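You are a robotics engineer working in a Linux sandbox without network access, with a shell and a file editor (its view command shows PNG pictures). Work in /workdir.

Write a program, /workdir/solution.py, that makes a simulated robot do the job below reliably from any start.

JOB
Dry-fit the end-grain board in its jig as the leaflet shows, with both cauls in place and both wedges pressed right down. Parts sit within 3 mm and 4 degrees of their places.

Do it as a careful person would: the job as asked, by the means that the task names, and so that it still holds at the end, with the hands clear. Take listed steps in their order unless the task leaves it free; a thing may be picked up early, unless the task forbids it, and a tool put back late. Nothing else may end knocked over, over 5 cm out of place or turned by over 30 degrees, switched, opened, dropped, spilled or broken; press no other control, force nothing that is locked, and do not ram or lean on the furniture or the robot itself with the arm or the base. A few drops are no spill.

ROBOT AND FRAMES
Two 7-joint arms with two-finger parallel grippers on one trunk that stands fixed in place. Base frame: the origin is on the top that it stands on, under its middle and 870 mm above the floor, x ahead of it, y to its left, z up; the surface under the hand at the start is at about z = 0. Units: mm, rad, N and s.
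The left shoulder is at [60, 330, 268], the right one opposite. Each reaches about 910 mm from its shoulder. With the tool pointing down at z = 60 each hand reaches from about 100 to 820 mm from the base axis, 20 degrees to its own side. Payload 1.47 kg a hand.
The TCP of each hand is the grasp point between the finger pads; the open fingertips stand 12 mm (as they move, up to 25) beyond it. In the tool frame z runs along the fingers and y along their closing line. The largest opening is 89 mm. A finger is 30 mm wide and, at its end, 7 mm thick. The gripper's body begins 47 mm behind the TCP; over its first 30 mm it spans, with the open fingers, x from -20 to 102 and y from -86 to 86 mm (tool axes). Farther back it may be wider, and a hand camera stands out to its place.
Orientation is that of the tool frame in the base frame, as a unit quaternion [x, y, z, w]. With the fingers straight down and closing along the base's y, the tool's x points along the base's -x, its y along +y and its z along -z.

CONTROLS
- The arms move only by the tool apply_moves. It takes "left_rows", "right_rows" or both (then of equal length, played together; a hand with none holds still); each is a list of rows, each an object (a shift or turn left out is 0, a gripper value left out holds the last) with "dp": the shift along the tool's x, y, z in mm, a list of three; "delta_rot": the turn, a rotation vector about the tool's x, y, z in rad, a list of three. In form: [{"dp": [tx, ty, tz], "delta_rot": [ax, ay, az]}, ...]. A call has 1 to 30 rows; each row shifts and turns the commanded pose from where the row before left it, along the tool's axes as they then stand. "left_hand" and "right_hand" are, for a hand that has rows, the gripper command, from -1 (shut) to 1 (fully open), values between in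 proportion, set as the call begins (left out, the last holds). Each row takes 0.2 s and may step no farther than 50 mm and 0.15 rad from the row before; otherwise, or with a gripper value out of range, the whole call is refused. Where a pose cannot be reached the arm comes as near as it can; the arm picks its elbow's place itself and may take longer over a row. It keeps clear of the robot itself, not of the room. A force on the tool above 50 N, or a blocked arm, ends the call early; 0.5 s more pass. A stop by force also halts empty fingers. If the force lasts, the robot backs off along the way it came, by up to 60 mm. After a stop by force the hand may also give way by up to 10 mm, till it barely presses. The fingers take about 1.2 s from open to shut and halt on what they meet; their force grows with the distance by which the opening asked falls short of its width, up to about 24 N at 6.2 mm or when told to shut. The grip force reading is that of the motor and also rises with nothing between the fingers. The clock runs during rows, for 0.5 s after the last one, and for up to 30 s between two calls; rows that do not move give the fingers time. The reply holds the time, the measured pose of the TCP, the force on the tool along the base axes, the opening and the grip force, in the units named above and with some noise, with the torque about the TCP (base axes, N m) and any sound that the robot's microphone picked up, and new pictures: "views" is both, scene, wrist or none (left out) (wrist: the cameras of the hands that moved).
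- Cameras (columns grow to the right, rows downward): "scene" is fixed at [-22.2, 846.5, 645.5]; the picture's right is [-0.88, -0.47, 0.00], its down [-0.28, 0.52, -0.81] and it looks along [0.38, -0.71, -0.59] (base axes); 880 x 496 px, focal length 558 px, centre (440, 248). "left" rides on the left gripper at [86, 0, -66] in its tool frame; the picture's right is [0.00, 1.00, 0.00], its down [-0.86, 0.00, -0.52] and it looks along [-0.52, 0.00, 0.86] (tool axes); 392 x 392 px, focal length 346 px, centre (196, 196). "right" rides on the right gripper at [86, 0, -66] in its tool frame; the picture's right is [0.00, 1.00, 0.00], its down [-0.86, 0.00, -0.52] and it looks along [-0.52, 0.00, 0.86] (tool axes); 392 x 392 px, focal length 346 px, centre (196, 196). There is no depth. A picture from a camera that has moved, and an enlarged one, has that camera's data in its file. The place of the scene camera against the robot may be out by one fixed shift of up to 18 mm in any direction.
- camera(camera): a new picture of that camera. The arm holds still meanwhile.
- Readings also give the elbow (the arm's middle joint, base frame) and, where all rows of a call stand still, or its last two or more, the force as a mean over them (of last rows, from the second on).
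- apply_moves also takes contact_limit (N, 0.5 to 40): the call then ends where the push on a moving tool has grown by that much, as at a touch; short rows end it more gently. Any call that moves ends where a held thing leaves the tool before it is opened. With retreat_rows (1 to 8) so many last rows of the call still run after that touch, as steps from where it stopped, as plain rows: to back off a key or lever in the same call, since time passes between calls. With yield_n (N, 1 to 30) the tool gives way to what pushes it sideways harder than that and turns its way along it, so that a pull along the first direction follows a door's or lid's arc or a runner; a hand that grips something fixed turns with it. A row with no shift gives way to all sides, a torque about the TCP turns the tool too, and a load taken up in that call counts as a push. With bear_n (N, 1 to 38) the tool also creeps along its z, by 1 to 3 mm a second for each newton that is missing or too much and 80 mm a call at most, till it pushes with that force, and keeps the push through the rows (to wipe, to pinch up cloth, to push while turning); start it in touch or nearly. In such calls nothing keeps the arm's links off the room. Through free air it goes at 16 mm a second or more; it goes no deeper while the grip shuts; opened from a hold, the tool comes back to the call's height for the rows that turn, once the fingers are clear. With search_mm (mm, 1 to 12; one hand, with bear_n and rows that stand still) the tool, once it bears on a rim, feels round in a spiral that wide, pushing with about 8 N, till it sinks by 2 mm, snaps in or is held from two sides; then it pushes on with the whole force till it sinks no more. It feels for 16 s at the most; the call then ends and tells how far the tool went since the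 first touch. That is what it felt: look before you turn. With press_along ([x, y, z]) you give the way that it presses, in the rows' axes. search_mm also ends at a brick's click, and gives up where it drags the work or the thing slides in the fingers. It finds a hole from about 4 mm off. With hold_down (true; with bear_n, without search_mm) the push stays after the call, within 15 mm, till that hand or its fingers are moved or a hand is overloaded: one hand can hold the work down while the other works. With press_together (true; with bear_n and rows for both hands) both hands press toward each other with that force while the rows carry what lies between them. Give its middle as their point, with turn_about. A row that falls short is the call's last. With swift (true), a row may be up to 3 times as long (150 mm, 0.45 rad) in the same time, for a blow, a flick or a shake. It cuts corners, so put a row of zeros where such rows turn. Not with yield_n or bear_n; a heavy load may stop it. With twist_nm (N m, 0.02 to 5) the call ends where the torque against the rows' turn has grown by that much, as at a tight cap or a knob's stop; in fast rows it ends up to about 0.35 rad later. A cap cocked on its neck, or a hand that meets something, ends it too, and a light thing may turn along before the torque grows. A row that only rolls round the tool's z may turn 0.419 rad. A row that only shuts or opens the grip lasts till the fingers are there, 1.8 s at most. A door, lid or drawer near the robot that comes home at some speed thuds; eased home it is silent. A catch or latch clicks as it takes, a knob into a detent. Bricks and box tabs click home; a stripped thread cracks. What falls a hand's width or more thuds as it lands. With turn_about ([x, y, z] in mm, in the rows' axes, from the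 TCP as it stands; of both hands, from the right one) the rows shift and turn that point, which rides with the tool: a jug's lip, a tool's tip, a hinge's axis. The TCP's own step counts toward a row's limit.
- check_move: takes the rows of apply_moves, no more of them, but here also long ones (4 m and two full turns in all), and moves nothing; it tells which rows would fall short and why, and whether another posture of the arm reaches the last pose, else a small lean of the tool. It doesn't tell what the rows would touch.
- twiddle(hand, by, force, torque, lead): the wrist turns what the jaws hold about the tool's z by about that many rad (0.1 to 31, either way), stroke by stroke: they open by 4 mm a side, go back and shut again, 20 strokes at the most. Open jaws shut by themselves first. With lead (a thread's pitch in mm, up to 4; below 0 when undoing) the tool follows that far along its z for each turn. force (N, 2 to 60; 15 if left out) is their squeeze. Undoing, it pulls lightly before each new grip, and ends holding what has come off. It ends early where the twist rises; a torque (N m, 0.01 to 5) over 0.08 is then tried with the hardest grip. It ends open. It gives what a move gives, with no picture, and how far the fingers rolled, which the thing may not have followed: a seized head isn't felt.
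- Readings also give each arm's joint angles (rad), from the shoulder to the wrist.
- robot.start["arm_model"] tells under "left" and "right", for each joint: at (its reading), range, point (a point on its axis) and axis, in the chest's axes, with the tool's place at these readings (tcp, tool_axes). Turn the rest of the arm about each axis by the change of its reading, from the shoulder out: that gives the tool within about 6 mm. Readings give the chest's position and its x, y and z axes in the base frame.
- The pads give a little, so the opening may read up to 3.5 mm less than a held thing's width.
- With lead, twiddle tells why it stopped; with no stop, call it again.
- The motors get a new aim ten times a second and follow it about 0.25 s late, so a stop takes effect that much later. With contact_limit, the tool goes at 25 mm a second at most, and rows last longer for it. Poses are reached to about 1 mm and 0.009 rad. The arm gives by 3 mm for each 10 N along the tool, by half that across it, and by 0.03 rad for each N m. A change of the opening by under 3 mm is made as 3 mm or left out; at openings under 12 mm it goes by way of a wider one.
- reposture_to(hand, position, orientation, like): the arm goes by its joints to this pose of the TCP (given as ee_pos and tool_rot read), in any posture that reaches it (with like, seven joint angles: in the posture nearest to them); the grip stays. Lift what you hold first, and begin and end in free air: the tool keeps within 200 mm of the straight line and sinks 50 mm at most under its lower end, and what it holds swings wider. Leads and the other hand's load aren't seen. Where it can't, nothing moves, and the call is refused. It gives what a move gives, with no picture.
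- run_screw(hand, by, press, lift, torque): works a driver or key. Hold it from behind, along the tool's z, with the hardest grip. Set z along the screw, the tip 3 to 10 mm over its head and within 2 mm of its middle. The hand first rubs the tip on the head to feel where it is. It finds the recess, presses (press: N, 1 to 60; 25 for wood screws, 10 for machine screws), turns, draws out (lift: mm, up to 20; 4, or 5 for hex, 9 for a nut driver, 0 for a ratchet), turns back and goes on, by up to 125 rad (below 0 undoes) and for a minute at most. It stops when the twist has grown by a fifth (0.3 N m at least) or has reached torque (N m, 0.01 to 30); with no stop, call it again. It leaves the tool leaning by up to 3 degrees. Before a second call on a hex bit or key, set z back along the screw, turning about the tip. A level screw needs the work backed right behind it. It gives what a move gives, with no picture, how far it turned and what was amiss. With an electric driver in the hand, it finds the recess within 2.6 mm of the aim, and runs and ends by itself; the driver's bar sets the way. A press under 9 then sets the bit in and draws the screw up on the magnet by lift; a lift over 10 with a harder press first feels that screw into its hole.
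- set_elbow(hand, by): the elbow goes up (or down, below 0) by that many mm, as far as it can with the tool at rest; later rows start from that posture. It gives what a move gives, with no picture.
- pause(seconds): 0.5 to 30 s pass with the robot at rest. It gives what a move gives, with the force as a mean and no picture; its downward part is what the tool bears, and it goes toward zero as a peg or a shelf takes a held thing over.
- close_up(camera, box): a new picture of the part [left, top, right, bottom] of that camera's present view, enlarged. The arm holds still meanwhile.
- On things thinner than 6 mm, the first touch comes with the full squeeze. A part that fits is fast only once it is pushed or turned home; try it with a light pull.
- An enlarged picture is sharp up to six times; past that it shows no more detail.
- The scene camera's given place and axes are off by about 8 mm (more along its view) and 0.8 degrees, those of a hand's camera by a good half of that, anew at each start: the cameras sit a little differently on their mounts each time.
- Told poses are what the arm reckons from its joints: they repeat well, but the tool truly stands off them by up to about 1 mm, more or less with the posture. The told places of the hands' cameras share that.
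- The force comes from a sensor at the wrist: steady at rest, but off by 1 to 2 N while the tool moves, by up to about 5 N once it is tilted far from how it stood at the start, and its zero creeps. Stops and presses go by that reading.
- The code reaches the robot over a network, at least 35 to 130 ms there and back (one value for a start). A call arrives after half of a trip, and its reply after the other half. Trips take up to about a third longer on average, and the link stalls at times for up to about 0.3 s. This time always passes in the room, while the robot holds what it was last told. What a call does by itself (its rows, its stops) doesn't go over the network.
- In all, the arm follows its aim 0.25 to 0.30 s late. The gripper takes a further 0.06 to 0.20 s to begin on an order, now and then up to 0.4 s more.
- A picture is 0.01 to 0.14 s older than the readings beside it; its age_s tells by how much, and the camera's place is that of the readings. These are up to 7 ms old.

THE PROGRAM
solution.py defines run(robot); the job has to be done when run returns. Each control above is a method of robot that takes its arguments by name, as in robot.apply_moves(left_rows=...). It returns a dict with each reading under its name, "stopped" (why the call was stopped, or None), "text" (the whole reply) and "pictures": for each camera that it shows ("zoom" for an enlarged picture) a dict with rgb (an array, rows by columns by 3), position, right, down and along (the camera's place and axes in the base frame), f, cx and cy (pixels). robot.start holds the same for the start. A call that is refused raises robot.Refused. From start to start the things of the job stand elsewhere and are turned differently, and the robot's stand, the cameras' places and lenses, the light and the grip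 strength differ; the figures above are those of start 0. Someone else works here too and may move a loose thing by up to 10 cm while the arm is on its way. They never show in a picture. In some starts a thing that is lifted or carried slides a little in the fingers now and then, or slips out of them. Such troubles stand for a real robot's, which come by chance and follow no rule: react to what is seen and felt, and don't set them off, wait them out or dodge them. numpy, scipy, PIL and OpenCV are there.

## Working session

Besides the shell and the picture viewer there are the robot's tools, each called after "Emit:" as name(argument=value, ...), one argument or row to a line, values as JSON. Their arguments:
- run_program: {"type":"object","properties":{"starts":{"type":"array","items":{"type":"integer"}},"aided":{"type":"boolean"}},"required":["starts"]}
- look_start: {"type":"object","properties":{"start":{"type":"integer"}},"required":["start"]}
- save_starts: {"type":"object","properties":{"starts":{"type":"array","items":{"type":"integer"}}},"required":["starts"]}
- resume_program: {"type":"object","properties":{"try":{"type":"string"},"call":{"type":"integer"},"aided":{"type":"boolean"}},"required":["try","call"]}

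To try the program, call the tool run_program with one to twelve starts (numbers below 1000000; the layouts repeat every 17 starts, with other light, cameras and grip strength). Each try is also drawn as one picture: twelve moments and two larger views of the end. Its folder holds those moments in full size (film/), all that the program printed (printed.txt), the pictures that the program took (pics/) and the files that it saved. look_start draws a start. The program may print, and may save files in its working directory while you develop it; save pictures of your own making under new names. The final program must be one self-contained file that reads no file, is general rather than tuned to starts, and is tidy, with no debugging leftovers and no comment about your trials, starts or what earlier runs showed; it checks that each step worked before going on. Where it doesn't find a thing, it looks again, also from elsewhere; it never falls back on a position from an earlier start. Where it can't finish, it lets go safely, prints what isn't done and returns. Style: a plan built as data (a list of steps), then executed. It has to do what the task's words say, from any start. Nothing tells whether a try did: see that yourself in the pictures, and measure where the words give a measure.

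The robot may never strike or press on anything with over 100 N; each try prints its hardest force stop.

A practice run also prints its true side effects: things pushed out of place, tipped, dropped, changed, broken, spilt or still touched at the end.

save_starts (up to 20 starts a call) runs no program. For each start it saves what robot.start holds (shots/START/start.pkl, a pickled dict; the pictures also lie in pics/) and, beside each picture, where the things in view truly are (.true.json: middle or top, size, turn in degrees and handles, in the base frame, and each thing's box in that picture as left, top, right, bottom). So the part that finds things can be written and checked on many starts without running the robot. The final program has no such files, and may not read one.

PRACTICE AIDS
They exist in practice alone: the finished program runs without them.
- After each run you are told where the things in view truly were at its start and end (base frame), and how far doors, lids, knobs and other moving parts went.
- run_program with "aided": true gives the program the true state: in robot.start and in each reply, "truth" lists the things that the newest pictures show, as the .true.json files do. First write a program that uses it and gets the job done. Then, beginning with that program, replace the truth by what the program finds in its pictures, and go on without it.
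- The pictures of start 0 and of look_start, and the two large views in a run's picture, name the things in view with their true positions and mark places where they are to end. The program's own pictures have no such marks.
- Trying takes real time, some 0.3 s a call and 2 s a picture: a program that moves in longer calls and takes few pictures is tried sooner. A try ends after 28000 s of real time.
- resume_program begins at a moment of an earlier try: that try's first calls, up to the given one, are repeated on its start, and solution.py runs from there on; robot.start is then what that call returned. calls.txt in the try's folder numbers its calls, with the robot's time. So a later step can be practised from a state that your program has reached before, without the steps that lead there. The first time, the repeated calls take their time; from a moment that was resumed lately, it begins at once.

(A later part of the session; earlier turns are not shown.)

```bash
cd /workdir; cat src/g_job.py src/f_handling.py
```

```text
# ---------------------------------------------------------------- the job

@dataclass(eq=False)
class Step:
    """A part of the leaflet: its kind, and its middle and direction in the jig."""
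    kind: str
    down: float
    across: float
    yaw: float = 0.0

    @property
    def pose(self):
        return shift(self.down, self.across, size_of(self.kind)[2] / 2) @ turn(z=self.yaw)

    @property
    def solid(self):
        return moved(self.pose, SOLIDS[self.kind])

    def __str__(self):
        return f"{self.kind} at {self.down} mm down and {self.across} mm across the jig"


PLAN = [
    Step("purpleheart", 18, 18),
    Step("walnut", 18, 90, QUARTER),
    Step("purpleheart", 18, 162),
    Step("walnut", 90, 18),
    Step("maple", 54, 72, QUARTER),
    Step("cherry", 108, 54),
    Step("padauk", 90, 90),
    Step("cherry", 72, 126),
    Step("maple", 126, 108, QUARTER),
    Step("walnut", 90, 162),
    Step("purpleheart", 162, 18),
    Step("walnut", 162, 90, QUARTER),
    Step("purpleheart", 162, 162),
    Step("caul", 90, 188),
    Step("caul", 188, 90, QUARTER),
    Step("wedge", 90, 206),
    Step("wedge", 206, 90, -QUARTER),
]

# For each sort of part: the tool's stations in the jig, how it is put there, and how it is got home.
HANDLING = {"block": (block_stations, put_block, settle_block),
            "caul": (caul_stations, put_caul, settle_caul),
            "wedge": (wedge_stations, put_wedge, settle_wedge)}
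ATTEMPTS = 20


def rearrange(bench, part):
    """Stand a part up on its mat, or turn it toward that, or else make room around it."""
    arm = bench.use(bench.arm_for(place(part.pose)))
    views, grid = bench.views_of(bench.mat_of(arm), FAR), plan_grid(bench.mat_of(arm), 200, 2)
    handy = norm(grid - arm.shoulder[:2], axis=2) > 235
    neighbours = [other for other in filter(bench.sure_of, bench.loose)
                  if other is not part and clearance([other.solid], np.eye(4), [part.solid]) < 20]
    for other in (part, *neighbours) if views else ():
        for rest in rests(other.kind)[:1 if other.upright else None]:
            places = free_places(views, other, rest, grid, handy)
            if move := places and plan_move(bench, [other], {arm: places}, plain_stations):
                if take(bench, move):
                    put_aside(bench, move)
                return
    drag(bench, part)
    raise Trouble(f"the {part.kind} could not be gripped as it lay")


def adopt(bench, step, parts):
    """Count a part as put into the jig if it already stands there within a push of its place."""
    for part, like in itertools.product(parts, LIKENESSES[step.kind]):
        pose = inverse(bench.arm.jig) @ part.pose @ like
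        leeway = (4, 4, 20) if step.kind == "wedge" else (30, 30, 4)
        if ((np.abs(place(pose) - place(step.pose)) < leeway).all()
                and norm(rotation_vector(inverse(step.pose) @ pose)) < 0.2):
            bench.loose.remove(part)
            bench.fitted[step] = pose
            return True
    return False


def fetch(bench, step, parts):
    """Bring one of these parts into the jig, or else make a move that prepares for it."""
    stations_of, put, _ = HANDLING.get(step.kind, HANDLING["block"])
    places = {arm: [arm.jig @ step.pose] for arm in bench.arms}
    in_the_way = [part for part in parts
                  if clearance([part.solid], np.eye(4), bench.solids(bench.arm, part)) < 1.5]
    parts = in_the_way or parts
    move = plan_move(bench, parts, places, stations_of)
    if move is None:
        rearrange(bench, parts[bench.setbacks % len(parts)])
    elif take(bench, move):
        pose = put(bench, move)
        bench.fitted[step] = inverse(move.arm.jig) @ pose


def advance(bench, step):
    """Get a step's part home, or make one move toward that."""
    *_, settle = HANDLING.get(step.kind, HANDLING["block"])
    parts = []
    if step not in bench.fitted:
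        count = sum(other.kind == step.kind for other in PLAN if other not in bench.fitted)
        parts = bench.find(step.kind, count)
        if not parts:
            raise Stuck(f"no {step.kind} was found")
    if strays := [stray for stray in bench.strays() if stray not in parts]:
        rearrange(bench, strays[0])
        return
    if parts and not adopt(bench, step, parts):
        fetch(bench, step, parts)
    if step in bench.fitted:
        settle(bench, step)
        bench.home.add(step)


def review(bench):
    """Look over the whole jig; a part that is not seen in its place no longer counts as home."""
    arm, views = bench.arm, bench.views_of(bench.middle, NEAR)
    for step in list(bench.home) if views else ():
        pose = arm.jig @ step.pose
        bare = [view.past(bench.solids(arm, step), moved(arm.jig, step.solid)) for view in views]
        seen = fit_part(bare, step.kind, pose, (3, 3, 0, 0, 0, 0.05), (5, 3, 2))
        if seen.score < 0.6 or norm(place(seen.pose) - place(pose)) > 2.8:
            bench.home.remove(step)


def empty_hand(bench):
    """Put what is still held back where it was taken."""
    if bench.held and holds(bench.held):
        bench.held.goal = bench.held.part.pose
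        put_aside(bench, bench.held)
    bench.held = None


def recover(bench, mishap):
    """Free the hand and see how things lie around the spot of a mishap."""
    empty_hand(bench)
    bench.scan(mishap, NEAR)
    if bench.home and np.abs(mishap - bench.middle)[:2].max() < 160:
        review(bench)


def steps_left(bench):
    """What is not yet home. Parts that are already in the jig come first, the outermost leading."""
    left = [step for step in PLAN if step not in bench.home]
    begun = [step for step in reversed(left) if step in bench.fitted]
    return begun + [step for step in left if step not in begun]


def work_through_plan(bench):
    attempts, setbacks, mishap = Counter(), Counter(), None
    while left := steps_left(bench):
        attempts[left[0]] += 1
        if attempts[left[0]] > ATTEMPTS:
            raise Stuck(f"the {left[0]} could not be fitted")
        try:
            if mishap is not None:
                recover(bench, mishap)
            bench.setbacks, mishap = setbacks[left[0]], None
            advance(bench, steps_left(bench)[0])
        except Trouble as trouble:
            print(f"Looking again: {trouble}")
            setbacks[left[0]] += 1
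            mishap = place(bench.arm.pose)


def withdraw(bench):
    """Leave nothing in the hand, and take the arm clear of the work."""
    arm = bench.arm
    if arm is None or arm.jig is None:
        return
    with contextlib.suppress(Trouble):
        empty_hand(bench)
    if bench.held:
        with contextlib.suppress(Trouble):
            arm.feel(shift(z=-arm.pose[2, 3]) @ arm.pose)
        let_go(bench, bench.held)
    bench.travel(arm.rest)


def run(robot):
    bench = Bench(robot)
    try:
        bench.survey()
        work_through_plan(bench)
        review(bench)
        work_through_plan(bench)
        print("The board is dry-fitted, with both cauls in place and both wedges down.")
    except (Trouble, Stuck) as reason:
        left = "; ".join(map(str, steps_left(bench))) or "the last look"
        print(f"Stopped: {reason}. Not done: {left}.")
    with contextlib.suppress(Trouble):
        withdraw(bench)
# ---------------------------------------------------------------- carrying parts

def take(bench, move):
    """Look at a part from just above it, and grip it. Tells whether the move still stands."""
    arm, part = bench.use(move.arm), move.part
    bench.travel(backed_off(move.pick, HOVER))
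    others = bench.solids(arm, part)
    view = arm.look().expecting(part.kind, others[1:]).past(others, part.solid)
    if part.upright:
        ground = place(part.pose)[2] - size_of(part.kind)[2] / 2
        seen = fit_upright([view], part, ground, (10, 7, 5, 3, 2))
    else:
        seen = fit_part([view], part.kind, part.pose, (6, 6, 1, 0.05, 0.05, 0.1), (7, 5, 3, 2))
    if seen.score < 0.45:
        raise Trouble(f"the {part.kind} is not where it was seen")
    change, part.pose = inverse(part.pose) @ seen.pose, seen.pose
    if norm(place(change)) > 6 or norm(rotation_vector(change)) > 0.2:
        return False
    arm.go(backed_off(move.pick, 30), opening=move.opening)
    arm.set_fingers(move.opening)
    if arm.feel(move.pick) and norm(place(arm.pose) - place(move.pick)) > 3:
        raise Trouble(f"something is in the way of the fingers at the {part.kind}")
    arm.set_fingers(0)
    if abs(arm.opening - move.width + 1.5) > 4:
        arm.set_fingers(move.opening)
        raise Trouble(f"the fingers missed the {part.kind}")
    bench.loose.remove(part)
    move.grip, bench.held = inverse(part.pose) @ arm.pose, move
    return True


def holds(move):
    return move.arm.opening > move.width - 8


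def check_hold(move):
    if not holds(move):
        raise Trouble(f"the {move.part.kind} slipped out of the fingers")


def look_in_hand(bench, move):
    """See how the part sits in the fingers by now."""
    kind, view = move.part.kind, move.arm.look()
    roughs = [view.tool @ shift(z=slide) @ turn(y=swing) @ inverse(move.grip)
              for slide, swing in itertools.product((0, 9), (0, 0.25, -0.25))]
    spread = (5, 1, 5, 0.05, 0.12, 0.01) if kind == "wedge" else (5, 0.5, 5, 0.01, 0.12, 0.01)
    near = view.expecting(kind, bench.solids(move.arm)[1:])
    as_taken = fit_part([near], kind, roughs[0], (1, 0.5, 1, 0.01, 0.02, 0.01), (3, 2, 2), view.tool)
    held = refit(near, as_taken, roughs, spread, view.tool)
    if held.score < 0.3:
        raise Trouble(f"the {kind} does not sit well in the fingers")
    move.grip = inverse(held.pose) @ view.tool
    bench.resight(view, [held.solid])


def carry(bench, move, station):
    move.arm.go(*bench.route(move.arm, move.arm.pose, station, move.load), step=32)


def lower(move, station, beyond):
    """Go straight down to a station, and a little beyond it unless the part touches down."""
    arm = move.arm
    arm.go(shift(z=arm.pose[2, 3] - station[2, 3]) @ station)
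    arm.feel(shift(z=-beyond) @ station, creep=beyond + 4)
    check_hold(move)


def bring_into_jig(bench, move, stations_of, beyond):
    """Carry the held part to its first station; gives its stations for the grip as it now is."""
    for _ in range(2):
        carry(bench, move, stations_of(move)[0])
        look_in_hand(bench, move)
        stations = stations_of(move)
        lower(move, stations[0], beyond)
        if move.arm.pose[2, 3] < stations[0][2, 3] + 3.5:
            return stations
    raise Trouble(f"something is in the way of the {move.part.kind}")


def let_go(bench, move):
    """Open the fingers as far as there is room, and draw them off; gives the part's last pose."""
    arm, pose = move.arm, move.arm.pose @ inverse(move.grip)
    roomy = (play for play in (24, 12)
             if clearance(hand_solids(move.width + play), arm.pose, bench.obstacles(arm)) > 3)
    arm.set_fingers(move.width + next(roomy, RELEASE))
    bench.held = None
    arm.go(backed_off(arm.pose, 24), step=12)
    return pose


def put_aside(bench, move):
    carry(bench, move, move.goal @ move.grip)
    lower(move, move.goal @ move.grip, beyond=12)
    let_go(bench, move)
    bench.loose.append(righted(Part(move.part.kind, move.goal, seen_near=True)))


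def drag(bench, part):
    """With the shut fingers on its top, draw a part that cannot be gripped toward more room."""
    arm, heights = bench.arm, part.solid[:, 2]
    beside = [solid for solid in bench.solids(arm, part) if solid[:, 2].max() > heights.min() + 4]
    variety = np.random.default_rng(bench.setbacks)
    ways = [shift(30 * math.cos(angle), 30 * math.sin(angle)) for angle in variety.uniform(0, math.tau, 12)]
    way = max(ways, key=lambda way: clearance([part.solid], way, [*beside, moved(arm.jig, LEAFLET)])
              - norm(place(way @ part.pose) - bench.mat_of(arm)) / 10)
    top = shift(*place(part.pose)[:2], heights.max() + 5)
    hands = [top @ pointing_down(heading, lean) @ shift(z=-finger_reach(0))
             for lean in GRIP_LEANS for heading in np.arange(0, math.tau, 0.5)]
    start = next((hand for hand in hands if arm.strain(hand) < 0.6 and bench.can_visit(hand, 1, part)), None)
    if start is None:
        return
    bench.travel(start, opening=0)
    arm.set_fingers(0)
    if arm.feel(shift(z=-np.ptp(heights)) @ start, force=3):
        arm.play(rows_between(arm.path([way @ arm.pose], step=3)), bear_n=5)
    arm.play(rows_between(arm.path([shift(z=40) @ arm.pose])))


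def put_block(bench, move):
    entry, beside = bring_into_jig(bench, move, block_stations, beyond=4)
    slide = (place(beside) - place(entry)) / END_ROOM
    raised = shift(z=move.arm.pose[2, 3] + 1 - beside[2, 3])
    move.arm.feel(shift(*2 * slide) @ raised @ beside, force=4, creep=END_ROOM + 2)
    check_hold(move)
    let_go(bench, move)
    return beside @ inverse(move.grip)


def put_caul(bench, move):
    _, against = bring_into_jig(bench, move, caul_stations, beyond=0)
    move.arm.feel(shift(*-2 * jig_axis(move.arm.jig, against[:, 1])) @ against, force=9, creep=8)
    check_hold(move)
    let_go(bench, move)
    return move.goal


def put_wedge(bench, move):
    arm = move.arm
    _, home = bring_into_jig(bench, move, wedge_stations, beyond=0)
    arm.feel(home, force=7, creep=28)
    if arm.pose[2, 3] > home[2, 3] + 5 and holds(move):
        arm.play([{}] * 5, bear_n=10, search_mm=4)
    check_hold(move)
    if arm.pose[2, 3] > home[2, 3] + 12:
        raise Trouble("the wedge does not find its slot")
    return let_go(bench, move)


# ---------------------------------------------------------------- getting parts home

def inspect(bench, step):
    """See from near by how a part sits in the jig."""
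    arm = bench.arm
    pose = arm.jig @ bench.fitted[step]
    above = shift(*place(pose)) @ shift(z=85)
    options = [above @ pointing_down(bearing(pose[:, 0]) + i * QUARTER) for i in range(4)]
    options.sort(key=lambda option: abs(arm.roll(option) - arm.roll(arm.pose)))
    if step.kind == "caul":    # its ends are best measured from its side
        options.sort(key=lambda option: abs(option[:, 0] @ pose[:, 0]) > 0.5)
    viewpoint = next(filter(bench.can_visit, options), None)
    if viewpoint is None:
        raise Trouble(f"there is no view of the {step.kind}")
    bench.travel(viewpoint)
    view = arm.look()
    bare = view.past(bench.solids(arm, step), moved(pose, SOLIDS[step.kind]))
    roughs = [pose @ shift(x, y) for x, y in itertools.product((0, 12, -12), repeat=2)]
    spread = (5, 3, 5, 0, 0.2, 0.05) if step.kind == "wedge" else (5, 5, 0, 0, 0, 0.1)
    seen = refit(bare, Part(step.kind, pose, 0.0), roughs, spread, pose)
    del bench.fitted[step]
    if seen.score < 0.3:
        raise Trouble(f"the {step.kind} is not in its place")
    bench.resight(view, [seen.solid])
    bench.fitted[step] = inverse(arm.jig) @ seen.pose


def offset_of(bench, step):
    """How far the sides of a part that face away from the fences stand from where they belong."""
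    return moved(bench.fitted[step], SOLIDS[step.kind]).max(axis=0) - step.solid.max(axis=0)


def pushes(bench, step, direction, beyond):
    """Ways to push a part to its place with the fingers' edges, as (opening, start, goal)."""
    arm, pose = bench.arm, bench.fitted[step]
    others, aside = bench.obstacles(arm, step), np.abs(direction[[1, 0, 2]])
    faces = ((moved(pose, SOLIDS[step.kind]) @ direction).min() - 4,
             (step.solid @ direction).min() + beyond)
    for inset, offset, way in itertools.product((34, 20), (0, 8, 14), (1, -1)):
        opening = np.clip(np.ptp(step.solid @ aside) - inset, 8, WIDE_OPEN)
        middle = place(pose) + offset * aside
        middle[2] = size_of(step.kind)[2] - 7 + finger_reach(opening)
        start, goal = (arm.jig @ shift(*middle + direction * (face - FINGER_EDGE - middle @ direction))
                       @ pointing_down(bearing(way * direction)) for face in faces)
        gaps = (clearance(hand_solids(opening), end, others) for end in (start, goal))
        if arm.strain(start) < 1 and min(gaps) > 0.9:
            yield opening, start, goal


def push(bench, step, direction, beyond):
    """Push a part along one of the jig's axes, to its place and a little beyond, if there is room."""
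    arm = bench.arm
    ways = sorted(pushes(bench, step, direction, beyond), key=lambda way: arm.strain(way[1]) // 0.1)
    for opening, start, goal in ways:
        if arm.reaches(start):
            break
    else:
        return
    bench.travel(shift(z=14) @ start, opening)
    arm.set_fingers(opening)
    if arm.feel(start) and arm.pose[2, 3] > start[2, 3] + 3:
        inspect(bench, step)
        raise Trouble(f"the fingers did not get behind the {step.kind}")
    arm.feel(goal, force=8, creep=6.5)
    arm.go(shift(*arm.jig[:3, :3] @ direction * -6.5) @ arm.pose)
    bench.fitted[step] = shift(*-np.abs(direction) * offset_of(bench, step)) @ bench.fitted[step]


def settle_block(bench, step):
    """Push a block toward both fences until it is seen to be home."""
    for tolerance in (2.0, 2.4, 3.0):
        for axis in np.argsort(-offset_of(bench, step)[:2]):
            if offset_of(bench, step)[axis] > 2:
                push(bench, step, -np.eye(3)[axis], beyond=2.5)
        inspect(bench, step)
        if offset_of(bench, step)[:2].max() <= tolerance:
            return
    raise Trouble(f"the {step.kind} does not go home")


def settle_caul(bench, step):
    """Nudge a caul endways to the middle of the board's side, and push it up to the board."""
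    along, outward = np.abs(step.pose[:3, :2].T).round()
    aim = 0.0
    inspect(bench, step)
    for tolerance in (1.3, 1.4, 1.6, 1.8, 2.0, 2.3, 2.6):
        endways, gap = offset_of(bench, step) @ np.transpose([along, outward])
        if abs(endways) > tolerance:
            push(bench, step, -np.sign(endways) * along, beyond=-np.sign(endways) * aim)
            inspect(bench, step)
            aim = np.clip(aim - 0.6 * offset_of(bench, step) @ along, -3, 3)
        elif gap > max(tolerance, 1.6):
            push(bench, step, -outward, beyond=2.5)
            inspect(bench, step)
        else:
            return
    raise Trouble("the caul does not go home")


def settle_wedge(bench, step):
    """Press a wedge with the shut fingers until its top is felt to be right down."""
    arm = bench.arm
    for _ in range(2):
        inspect(bench, step)
        if (np.abs(place(inverse(step.pose) @ bench.fitted[step])) > (10, 4, 20)).any():
            del bench.fitted[step]
            raise Trouble("the wedge has missed its slot")
        top = arm.jig @ step.pose @ shift(z=size_of("wedge")[2] / 2 + finger_reach(0))
        down = min((top @ pointing_down(heading) for heading in (0, math.pi)), key=arm.strain)
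        bench.travel(shift(z=offset_of(bench, step)[2] + 12) @ down, opening=0)
        arm.set_fingers(0)
        if not arm.feel(shift(z=-4) @ down, creep=20):
            continue
        arm.play([{}] * 15, bear_n=WEDGE_FORCE)
        arm.play([{"dp": [0, 0, -22]}, {}])
        if arm.feel(shift(z=-4) @ down, creep=20) and arm.pose[2, 3] < down[2, 3] + 2.8:
            return
    raise Trouble("the wedge does not go right down")
```

```bash
cd /workdir; cat src/a_geometry.py src/b_vision.py
```

```text
"""Dry-fit the end-grain board in its jig: thirteen blocks, two cauls, two wedges.

Everything is found with the hand cameras, which are first calibrated on the jig.
Lengths are in mm, angles in rad, and poses are 4 x 4 matrices.
"""
import contextlib
import copy
import itertools
import math
from collections import Counter
from dataclasses import dataclass, replace
from functools import cached_property

import cv2
import numpy as np
from scipy.spatial.transform import Rotation

QUARTER = math.pi / 2
inverse = np.linalg.inv
norm = np.linalg.norm


# ---------------------------------------------------------------- geometry

def shift(x=0.0, y=0.0, z=0.0):
    pose = np.eye(4)
    pose[:3, 3] = x, y, z
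    return pose


def turn(x=0.0, y=0.0, z=0.0):
    pose = np.eye(4)
    pose[:3, :3] = cv2.Rodrigues(np.array([x, y, z], float))[0]
    return pose


def twist(six):
    return shift(*six[:3]) @ turn(*six[3:6])


def moved(pose, points):
    return np.asarray(points, float) @ pose[:3, :3].T + pose[:3, 3]


def place(pose):
    return pose[:3, 3].copy()


def attitude(pose):
    return shift(*-place(pose)) @ pose


def rotation_vector(pose):
    return Rotation.from_matrix(pose[:3, :3]).as_rotvec()


def bearing(vector):
    return math.atan2(vector[1], vector[0])


def wrapped(angle, period=math.tau):
    return (angle + period / 2) % period - period / 2


def tilt(pose):
    return math.acos(np.clip(pose[2, 2], -1, 1))


def box(xs, ys, zs):
    """A solid: its eight corners, with x changing slowest and z fastest."""
    return np.array(list(itertools.product(xs, ys, zs)), float)


def brick(length, width, height):
    return box((-0.5, 0.5), (-0.5, 0.5), (-0.5, 0.5)) * (length, width, height)


def tapered(foot, top):
    """The solid with the foot of one box and the top of another."""
    solid = foot.copy()
    solid[1::2] = top[1::2]
    return solid


def separations(solids, others):
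    """The gap between each solid and each of the others, and the direction across that gap."""
    first, second = np.broadcast_arrays(np.asarray(solids)[:, None], np.asarray(others)[None])
    own, their = (solid[..., [4, 2, 1], :] - solid[..., :1, :] for solid in (first, second))
    crossed = [np.cross(own, np.roll(their, k, axis=2)) for k in range(3)]
    axes = np.concatenate([own, their, *crossed], axis=2) + 1e-6
    axes /= norm(axes, axis=3, keepdims=True)
    axes = np.concatenate([axes, -axes], axis=2)
    gaps = (axes @ second.swapaxes(2, 3)).min(axis=3) - (axes @ first.swapaxes(2, 3)).max(axis=3)
    return gaps.max(axis=2), np.take_along_axis(axes, gaps.argmax(axis=2)[..., None, None], 2)[:, :, 0]


def clearance(solids, pose, others):
    """The least gap between solids at a pose and other solids, counted up to 20 mm."""
    solids, others = moved(pose, solids), np.asarray(others)
    apart = np.maximum(others.min(axis=1) - solids.max(axis=1)[:, None],
                       solids.min(axis=1)[:, None] - others.max(axis=1)).max(axis=2)
    near = apart < 20
    if not near.any():
        return 20.0
    return min(20.0, separations(solids[near.any(axis=1)], others[near.any(axis=0)])[0].min())


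# ---------------------------------------------------------------- the kit

CELL = 36.0
BOARD = 5 * CELL
BLOCK_HEIGHT = 28.0
EDGE_RADIUS = 2.0
MAT_TOP = 9.0
JIG_FLOOR = 20.0

# A part's x runs along its length. The wedge's upright face looks toward -y.
SOLIDS = {
    "purpleheart": brick(36, 36, 28),
    "padauk": brick(36, 36, 28),
    "maple": brick(72, 36, 28),
    "cherry": brick(72, 36, 28),
    "walnut": brick(108, 36, 28),
    "caul": brick(168, 16, 26),
    "wedge": tapered(box((-27, 27), (-10, 4.8), (-23, 23)), brick(54, 20, 46)),
}

# The jig's frame has its origin on the floor in the corner of the two fences.
# Its x runs down the leaflet's view from above, and its y to the right in that view.
JIG_HALF = [
    tapered(box((-20, 0), (-20, 210), (0, 14)), box((-18.8, -1.2), (-18.8, 208.8), (0, 14))),
    tapered(box((210.6, 235), (52, 128), (0, 24)), box((214, 234), (53, 127), (0, 24))),
    tapered(box((204, 214), (52, 60.5), (0, 20)), box((205, 214), (53, 59.5), (0, 20))),
    tapered(box((204, 214), (119.5, 128), (0, 20)), box((205, 214), (120.5, 127), (0, 20))),
]
JIG_RAILS = JIG_HALF + [solid[:, [1, 0, 2]] for solid in JIG_HALF]
JIG_PLATE = box((-20, 235), (-20, 235), (-JIG_FLOOR, 0))
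JIG_INSIDE = box((0, 210), (0, 210), (0, 200))
JIG_MIDDLE = (107.5, 107.5, 0.0)

# The room that the leaflet takes up where it stands behind the jig, leaning back.
LEAFLET = moved(shift(-52, 57, -JIG_FLOOR) @ turn(y=-0.42), box((-60, 0), (-220, 220), (0, 300)))


# ---------------------------------------------------------------- pictures

# Each surface as (log red/green, log green/blue, log brightness) against the jig's floor:
# its look in full light and its look in shade.
SHADES = {
    "purpleheart": ((0.25, -0.06, -0.7), (0.40, -0.05, -2.2)),
    "padauk": ((0.48, 0.10, -0.7), (0.74, 0.40, -2.3)),
    "maple": ((0.16, 0.25, -0.1), (0.18, 0.36, -1.5)),
    "cherry": ((0.36, 0.26, -0.5), (0.42, 0.47, -2.1)),
    "walnut": ((0.24, 0.16, -0.8), (0.32, 0.37, -2.3)),
    "caul": ((0.21, 0.78, -0.3), (0.23, 0.8, -1.8)),
    "wedge": ((-0.27, 0.26, -0.4), (-0.35, 0.48, -2.0)),
    "rail": ((-0.07, -0.09, -0.5), (-0.22, -0.22, -1.8)),
    "floor": ((0.0, 0.0, 0.2), (-0.01, -0.01, -0.9)),
    "mat": ((-0.05, 0.08, -0.2), (-0.04, 0.10, -1.5)),
    "black": ((0.03, 0.0, -1.3), (0.03, 0.0, -2.5)),
}
SHADE_LIMITS = np.float32([(-0.35, -1, -4), (1, 0.8, 1)])
# From near by, gloss and deep shade make these woods look like duller ones.
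DULLED = {"padauk": ("purpleheart", "walnut"), "cherry": ("walnut",), "maple": ("walnut",)}
WIDE_OPEN = 88.8


def finger_reach(opening):
    """How far the fingertips stand beyond the TCP."""
    return float(np.interp(opening, (0, 18, 36, 48, 60, 75, 89),
                           (24.2, 25.1, 24.4, 23.2, 21.2, 17.3, 12.0)))


def finger_solids(opening):
    """The thin pad and the thicker back of each finger, in the tool's frame."""
    tip, half = finger_reach(opening), opening / 2
    finger = [box((-16, 16), (half, half + 7), (tip - 60, tip)),
              box((-16, 16), (half, half + 15), (tip - 60, tip - 8))]
    return finger + [solid * (1, -1, 1) for solid in finger]


def sample(image, pixels):
    """The image's values at these pixels, and 0 outside it."""
    pixels = pixels.astype(np.float32)
    return cv2.remap(image, pixels[..., 0], pixels[..., 1], cv2.INTER_LINEAR)


def blurred(image, sigma):
    return cv2.GaussianBlur(image, (0, 0), sigma)


def inner(a, b):
    return np.einsum("...k,...k->...", a, b)


def camera_pose(picture):
    axes = np.column_stack([picture[name] for name in ("right", "down", "along")])
    return shift(*picture["position"]) @ turn(*Rotation.from_matrix(axes).as_rotvec())


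class Lens:
    """What is known of a hand camera: its told mount, and how it differs from what is told."""

    def __init__(self, mount):
        self.mount = mount
        self.offset = np.eye(4)
        self.zoom = 1.0
        self.white = None


class View:
    """One picture of a hand camera."""

    def __init__(self, picture, lens, opening):
        self.lens, self.opening = lens, opening
        self.told = camera_pose(picture)
        self.tool = self.told @ inverse(lens.mount)
        self.focal = picture["f"]
        self.centre = np.array([picture["cx"], picture["cy"]]) - 0.5
        self.rgb = np.asarray(picture["rgb"], np.float32)
        red, green, blue = cv2.split(blurred(np.log(self.rgb + 4), 0.9))
        self.shade = cv2.merge([red - green, green - blue, (red + green + blue) / 3])

    def project(self, points, pose=np.eye(4)):
        seen = moved(inverse(self.told @ self.lens.offset) @ pose, points)
        rays = seen[..., :2] / np.maximum(seen[..., 2:], 5.0)
        return rays * self.focal * self.lens.zoom + self.centre

    def scale(self, point):
        """Pixels to the millimetre at a point."""
        return self.focal / norm(point - place(self.told))

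    def cover(self, solids, pose):
        mask = np.zeros(self.rgb.shape[:2], np.uint8)
        for solid in solids:
            corners = np.round(self.project(solid, pose)).astype(np.int32)
            cv2.fillConvexPoly(mask, cv2.convexHull(corners), 1)
        return mask

    @cached_property
    def clear(self):
        """1 where the picture shows something other than the hand's own fingers."""
        fingers = self.cover(finger_solids(self.opening), self.tool)
        fingers[[0, -1]] = fingers[:, [0, -1]] = 1
        return 1 - cv2.dilate(fingers, np.ones((7, 7), np.uint8)).astype(np.float32)

    @cached_property
    def belief(self):
        """For each surface, how likely each pixel is to show it."""
        shade = np.clip(self.shade - self.lens.white, *SHADE_LIMITS)
        noise = 0.02 + 0.022 * np.maximum(-shade[..., 2], 0)
        weight = cv2.merge([1 / noise, 0.75 / noise, np.full_like(noise, 4)])
        likeness = {}
        for name, ends in SHADES.items():
            lit, dark = np.float32(ends)
            away, span = (shade - lit) * weight, (dark - lit) * weight
            miss = away - np.clip(inner(away, span) / inner(span, span), 0, 1)[..., None] * span
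            likeness[name] = (1 + inner(miss, miss) / 4) ** -4
        total = sum(likeness.values()) + 1e-6
        belief = {name: value / total for name, value in likeness.items()}
        belief["maple"] *= 0.3 + 0.7 * self.grain()
        return belief

    def grain(self):
        """Near 1 on figured wood and near 0 on the bench, which has the colour of maple."""
        light = self.shade[..., 2]
        ripple = np.abs(blurred(light, 0.6) - blurred(light, 2.0))
        level = cv2.medianBlur(np.clip(ripple * 4000, 0, 255).astype(np.uint8), 9) / 4000
        return np.clip((level - 0.005) / 0.005, 0, 1).astype(np.float32)

    def past(self, others, solid=None):
        """This view without what other solids cover; given a solid, only those in front of it."""
        if solid is not None:
            across = separations([solid], others)[1][0]
            front = across @ place(self.told) > (across @ solid.T).max(axis=1)
            others = np.asarray(others)[front]
        eye = inverse(self.told)
        hidden = self.cover([s for s in others if moved(eye, s)[:, 2].min() > 10], np.eye(4))
        view = copy.copy(self)
        view.belief, view.clear = self.belief, self.clear * (1 - hidden)
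        return view

    def expecting(self, kind, others):
        """This view with dull wood taken for a given kind, except where other solids are."""
        dull = sum(self.belief[name] for name in DULLED.get(kind, ()))
        view = copy.copy(self)
        view.belief = {kind: self.belief[kind] + dull * self.past(others).clear}
        return view

    def balance(self, mask):
        """Take these pixels as the camera's picture of the jig's floor."""
        self.lens.white = np.median(self.shade[mask], axis=0)
        self.__dict__.pop("belief", None)


# ---------------------------------------------------------------- fitting outlines

@dataclass
class Marks:
    """Points of a model's outline, and where a view shows an edge beside each of them."""
    view: View
    points: np.ndarray
    normals: np.ndarray
    pixels: np.ndarray
    weights: np.ndarray

    def misses(self, pose):
        return np.sum((self.view.project(self.points, pose) - self.pixels) * self.normals, axis=1)


def outline(view, solids, pose, per_edge):
    """Points on the outline that solids have in a view, with its outward directions."""
    corners = [view.project(solid, pose).astype(np.float32) for solid in solids]
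    rings = [cv2.convexHull(flat, returnPoints=False).ravel() for flat in corners]
    sides = [flat[np.roll(ring, -1)] - flat[ring] for flat, ring in zip(corners, rings)]
    outward = [side[:, ::-1] * (1, -1) / (norm(side, axis=1)[:, None] + 1e-6) for side in sides]
    steps = np.linspace(0.12, 0.88, per_edge)[:, None, None]
    points, normals = [], []
    for i, (solid, ring) in enumerate(zip(solids, rings)):
        long = norm(sides[i], axis=1) > 7
        spots = (solid[ring] * (1 - steps) + solid[np.roll(ring, -1)] * steps)[:, long].reshape(-1, 3)
        pixels = view.project(spots, pose)[:, None]
        bare = np.ones(len(spots), bool)
        for j in set(range(len(solids))) - {i}:
            bare &= np.sum((pixels - corners[j][rings[j]]) * outward[j], axis=2).max(axis=1) > 3
        points.append(spots[bare])
        normals.append(np.tile(outward[i][long], (per_edge, 1))[bare])
    return np.concatenate(points), np.concatenate(normals)


def eased(view, pose, points, normals):
    """Where points on the outline of a sharp-edged part come to lie as its edges are rounded."""
    to_camera = inverse(view.told) @ pose
    seen = moved(to_camera, points)
    outward = np.column_stack([normals, -inner(normals, seen[:, :2]) / seen[:, 2]]) @ to_camera[:3, :3]
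    outward /= norm(outward, axis=1, keepdims=True)
    return points - outward * EDGE_RADIUS * (np.abs(outward).sum(axis=1, keepdims=True) - 1)


def find_marks(view, solids, pose, surface, reach, per_edge=10):
    """Look up to `reach` mm to either side of an outline for the place where a surface ends."""
    points, normals = outline(view, solids, pose, per_edge)
    if surface in SOLIDS:
        points = eased(view, pose, points, normals)
    pixels = view.project(points, pose)
    if len(points):
        keep = sample(view.clear, pixels[None])[0] > 0.99
        points, normals, pixels = points[keep], normals[keep], pixels[keep]
    if not len(points):
        return Marks(view, points, normals, pixels, np.zeros(0))
    span = max(3, round(reach * view.scale(moved(pose, points.mean(axis=0)))))
    along = np.arange(-span - 4, span + 4.1, 0.5)
    lines = pixels[:, None] + along[:, None] * normals[:, None]
    step_filter = np.float32([[1] * 7 + [0] * 3 + [-1] * 7]) / 7
    step = cv2.filter2D(sample(view.belief[surface], lines), -1, step_filter)
    step = np.clip(step, 0, 0.5) * 2 * sample(view.clear, lines)
    change = norm(np.gradient(sample(view.shade, lines), axis=1) * (1, 0.8, 0.2), axis=2)
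    change = cv2.GaussianBlur(change, (5, 1), 1.0)
    merit = (step * change * np.exp(-0.5 * (along / span) ** 2))[:, 7:-7]
    rows, best = np.arange(len(points)), merit[:, 1:-1].argmax(axis=1) + 1
    before, peak, after = (merit[rows, best + k] for k in (-1, 0, 1))
    fraction = np.clip(0.5 * (after - before) / np.maximum(2 * peak - before - after, 1e-6), -1, 1)
    offset = along[best + 7] + 0.5 * fraction
    weights = np.minimum(2 * step[rows, best + 7], 1) * np.minimum(peak / 0.004, 1)
    return Marks(view, points, normals, pixels + offset[:, None] * normals, weights)


def adjust(views, solids, surface, pose_of, spread, reaches, per_edge=10):
    """The numbers, each about as large as its spread, that lay an outline on the edges seen."""
    spread = np.asarray(spread, float)
    guess = np.zeros(len(spread))
    for reach in reaches:
        pose = pose_of(guess * spread)
        found = [find_marks(view, solids, pose, surface, reach, per_edge) for view in views]
        trust = np.concatenate([marks.weights for marks in found])
        slack = np.concatenate([
            np.full(len(marks.weights), max(0.7, 0.25 * reach * marks.view.scale(place(pose))))
            for marks in found])

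        def misses(numbers):
            trial = pose_of(numbers * spread)
            return np.concatenate([marks.misses(trial) for marks in found])

        miss = misses(guess)
        slope = np.column_stack([(misses(guess + 0.01 * unit) - miss) / 0.01
                                 for unit in np.eye(len(guess))])
        change = np.zeros(len(guess))
        for _ in range(4):
            weight = trust / (slack ** 2 + (miss + slope @ change) ** 2) / 4
            weighted = slope.T * weight
            change = -np.linalg.solve(weighted @ slope + np.eye(len(guess)), weighted @ miss + guess)
        guess += change
    return pose_of(guess * spread)


def agreement(views, solids, surface, pose):
    """From 0 to 1: how well the views bear out the colour and the outline of solids at a pose."""
    edges, fills = [], []
    for view in views:
        marks = find_marks(view, solids, pose, surface, 3)
        inside = view.cover(solids, pose) * view.clear > 0
        if len(marks.weights) >= 12 and inside.any():
            slack = 1.0 + 0.5 * view.scale(place(pose))
            edges.append(np.mean(marks.weights * np.exp(-0.5 * (marks.misses(pose) / slack) ** 2)))
            fills.append(min(1.0, view.belief[surface][inside].mean() / 0.8))
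    return float(np.mean(edges) * np.mean(fills)) if edges else 0.0


def plan_grid(centre, radius, pitch):
    steps = np.arange(-radius, radius + 1, pitch)
    return np.dstack(np.meshgrid(centre[0] + steps, centre[1] + steps))


def plan_map(views, surface, grid, heights):
    """Seen from above: how likely each spot is to be filled by a surface at all these heights."""
    total, count = 0.0, 0.0
    for view in views:
        layers = [view.project(np.dstack([grid, np.full(grid.shape[:2], z)])) for z in heights]
        shown = np.min([sample(view.clear, pixels) for pixels in layers], axis=0)
        total += shown * np.min([sample(view.belief[surface], pixels) for pixels in layers], axis=0)
        count += shown
    return total / np.maximum(count, 1)


def stencil(solids, pose, pitch):
    """The footprint of solids on a grid that has the frame's origin at its middle."""
    flats = [moved(pose, solid)[:, :2] / pitch for solid in solids]
    half = int(np.abs(flats).max()) + 4
    mask = np.zeros((2 * half + 1, 2 * half + 1), np.float32)
    for flat in flats:
        cv2.fillConvexPoly(mask, cv2.convexHull(np.round(flat + half).astype(np.int32)), 1)
    return mask


def match(plan, mask):
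    """How much fuller a map is within a footprint than just around it, for each of its spots."""
    rim = cv2.dilate(mask, np.ones((7, 7), np.uint8)) - mask
    kernel = mask / mask.sum() - 0.7 * rim / rim.sum()
    return cv2.filter2D(plan, -1, kernel, borderType=cv2.BORDER_CONSTANT)


# ---------------------------------------------------------------- finding the jig

def find_jig(view):
    """The jig's pose as one view shows it, or None. This also sets the camera's white."""
    red_green, green_blue, light = cv2.split(view.shade)
    pale = (np.abs(red_green) < 0.14) & (np.abs(green_blue) < 0.25) & (light > np.median(light))
    if not pale.any():
        return None
    view.balance(pale & (light >= np.median(light[pale])))
    grid = plan_grid(place(view.told), 300, 3)
    plan = plan_map([view], "rail", grid, [JIG_FLOOR + 14])
    options = []
    for yaw in np.arange(0, math.tau, 0.06):
        turned = turn(z=yaw) @ inverse(shift(*JIG_MIDDLE))
        _, score, _, (column, row) = cv2.minMaxLoc(match(plan, stencil(JIG_RAILS, turned, 3)))
        options.append((score, shift(*grid[row, column], JIG_FLOOR) @ turned))
    score, rough = max(options, key=lambda option: option[0])
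    floor = view.cover([box((20, 190), (20, 190), (0, 0))], rough) * view.clear > 0
    if score < 0.4 or not floor.any():
        return None
    view.balance(floor)
    return adjust([view], JIG_RAILS, "rail", lambda d: rough @ shift(d[0], d[1]) @ turn(z=d[2]),
                  (10, 10, 0.05), (10, 6, 3))


def calibrate(views, rough):
    """Fit a camera's mount and focal length to its views of the jig; gives the jig's pose."""
    lens = views[0].lens

    def pose_of(d):
        lens.offset, lens.zoom = twist(d[:6]), 1 + d[6]
        return rough @ shift(*d[7:10]) @ turn(z=d[10])

    spread = (6, 6, 10, 0.01, 0.01, 0.01, 0.002, 10, 10, 0.3, 0.03)
    return adjust(views, JIG_RAILS, "rail", pose_of, spread, (14, 10, 6, 3, 2, 2), per_edge=16)


# ---------------------------------------------------------------- finding parts

@dataclass(eq=False)
class Part:
    kind: str
    pose: np.ndarray
    score: float = 1.0
    seen_near: bool = False

    @property
    def solid(self):
        return moved(self.pose, SOLIDS[self.kind])

    @property
    def upright(self):
        return tilt(self.pose) < 0.12


def size_of(kind):
    return np.ptp(SOLIDS[kind], axis=0)


def likenesses(kind):
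    """The turns that leave a part looking as it did."""
    corners = set(map(tuple, SOLIDS[kind].round(1)))
    return [t for t in SQUARE_TURNS if set(map(tuple, moved(t, SOLIDS[kind]).round(1))) == corners]


SQUARE_TURNS = [turn(*vector) for vector in Rotation.create_group("O").as_rotvec()]
LIKENESSES = {kind: likenesses(kind) for kind in SOLIDS}


def rests(kind):
    """The ways in which a part can lie on a level top: upright, on end, on its side and so on."""
    ways = [turn(), turn(y=QUARTER), turn(x=QUARTER), turn(x=-QUARTER), turn(x=math.pi)]
    length, width, _ = size_of(kind)
    return ways if kind == "wedge" else ways[:2 if length == width else 3]


def fit_part(views, kind, rough, spread, reaches, axes=np.eye(4)):
    """Fit a part near a rough pose. It shifts and turns about its middle, along these axes."""
    frame = shift(*place(rough)) @ attitude(axes)
    rest = inverse(frame) @ rough
    pose = adjust(views, [SOLIDS[kind]], kind, lambda d: frame @ twist(d) @ rest, spread, reaches)
    return Part(kind, pose, agreement(views, [SOLIDS[kind]], kind, pose))


def refit(view, best, roughs, spread, axes):
    """Improve on a poor fit by searching widely around each of some rough poses in turn."""
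    for rough in roughs:
        if best.score < 0.85:
            seen = fit_part([view], best.kind, rough, spread, (10, 7, 5, 3, 2), axes)
            best = seen if seen.score > best.score + 0.1 else best
    return best


def best_of(parts):
    return max(parts, key=lambda part: part.score)


def levelled(part, ground):
    """The pose of a part if it stands upright where it is, on a top of this height."""
    x, y, _ = place(part.pose)
    return shift(x, y, ground + size_of(part.kind)[2] / 2) @ turn(z=bearing(part.pose[:, 0]))


def righted(part):
    """The same part, with the pose among its likenesses that has its top most nearly up."""
    poses = [part.pose @ like for like in LIKENESSES[part.kind]]
    return replace(part, pose=max(poses, key=lambda pose: round(pose[2, 2], 3)))


def fit_upright(views, part, ground, reaches):
    """Fit a part as standing upright on a top of this height; a wedge either way round."""
    poses = [levelled(part, ground) @ turn(z=yaw)
             for yaw in ((0, math.pi) if part.kind == "wedge" else (0,))]
    return best_of(fit_part(views, part.kind, pose, (10, 10, 0, 0, 0, 0.25), reaches) for pose in poses)


def rough_pose(views, kind, spot, rest, ground):
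    """Where near a spot the footprint of a part that lies in a given way fits best."""
    grid = plan_grid(spot, size_of(kind)[0] / 2 + 40, 2)
    near = (norm(grid - spot[:2], axis=2) < 24).astype(np.uint8)
    height = np.ptp(moved(rest, SOLIDS[kind])[:, 2])
    plan = plan_map(views, kind, grid, (ground + height / 4, ground + height))
    options = []
    for yaw in np.arange(0, math.pi, math.pi / 36):
        scores = match(plan, stencil([SOLIDS[kind]], turn(z=yaw) @ rest, 2))
        _, score, _, (column, row) = cv2.minMaxLoc(scores, near)
        options.append((score, shift(*grid[row, column], ground + height / 2) @ turn(z=yaw)))
    return max(options, key=lambda option: option[0])[1]


def identify(views, kind, spot, ground):
    """The part that best explains a patch of its colour at a spot, however it may lie there."""
    rough = rough_pose(views, kind, spot, turn(), ground)
    usual = fit_upright(views, Part(kind, rough), ground, (8, 6, 4, 3, 2))
    if usual.score > 0.88:
        return usual
    found = []
    for rest in rests(kind):
        rough = rough_pose(views, kind, spot, rest, ground)
        for yaw, rise in itertools.product(range(4 if kind == "wedge" else 1), (0, 22)):
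            found.append(fit_part(views, kind, rough @ shift(z=rise) @ turn(z=yaw * QUARTER) @ rest,
                                  (10, 10, 14, 0.3, 0.3, 0.3), (10, 8, 6, 4, 3, 2)))
    other = righted(best_of(found))
    slight = tilt(other.pose) < 0.25 and abs(other.pose[2, 3] - usual.pose[2, 3]) < 6
    return usual if usual.score > other.score - (0.25 if slight else 0.1) else other


def find_parts(views, kind, centre, radius, ground_at, known=()):
    """All parts of a kind that the views show around a centre, apart from the known solids."""
    grid = plan_grid(centre, radius, 2)
    plan = plan_map(views, kind, grid, [MAT_TOP + 22])

    def wipe(solid):
        corners = np.round((solid[:, :2] - grid[0, 0]) / 2).astype(np.int32)
        cv2.fillConvexPoly(plan, cv2.convexHull(corners), 0)
        cv2.polylines(plan, [cv2.convexHull(corners)], True, 0, 5)

    for solid in known:
        wipe(solid)
    masks = [stencil([SOLIDS[kind]], turn(z=yaw), 2) for yaw in np.arange(0, math.pi, math.pi / 18)]
    parts = []
    for _ in range(8):
        scores = np.max([match(plan, mask) for mask in masks], axis=0)
        _, score, _, (column, row) = cv2.minMaxLoc(scores)
        if score < 0.25:
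            break
        spot = grid[row, column]
        alike = [*known, *(other.solid for other in parts)]
        part = identify([view.past(alike) for view in views], kind, spot, ground_at(spot))
        fresh = all(norm(place(part.pose) - solid.mean(axis=0)) > 14 for solid in alike)
        if part.score > 0.45 and fresh:
            parts.append(part)
        wipe(part.solid)
        wipe(moved(shift(*spot), brick(16, 16, 0)))
    return parts


def free_places(views, part, rest, grid, allowed):
    """Poses in which a part could lie in a given way on a mat, with the most room around it."""
    spots = np.dstack([grid, np.full(grid.shape[:2], MAT_TOP)])
    bare = [sample(np.maximum(view.belief["mat"], view.cover([part.solid], np.eye(4))),
                   view.project(spots)) for view in views]
    free = cv2.medianBlur((np.mean(bare, axis=0) > 0.5).astype(np.uint8), 3)
    distances = cv2.distanceTransform(free, cv2.DIST_L2, 3) * 2
    options = []
    for yaw in np.arange(0, math.tau if part.kind == "wedge" else math.pi, math.pi / 6):
        lying = turn(z=yaw) @ rest
        footprint = stencil([SOLIDS[part.kind]], lying, 2).astype(np.uint8)
        rooms = cv2.erode(distances, footprint, borderValue=0) * allowed
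        height = MAT_TOP - moved(lying, SOLIDS[part.kind])[:, 2].min()
        for _ in range(2):
            _, room, _, (column, row) = cv2.minMaxLoc(rooms)
            options.append((room, shift(*grid[row, column], height) @ lying))
            cv2.circle(rooms, (column, row), 30, 0, -1)
    enough = np.clip(0.6 * max(room for room, _ in options), 2, 20)
    return [pose for room, pose in options if room >= enough]
```

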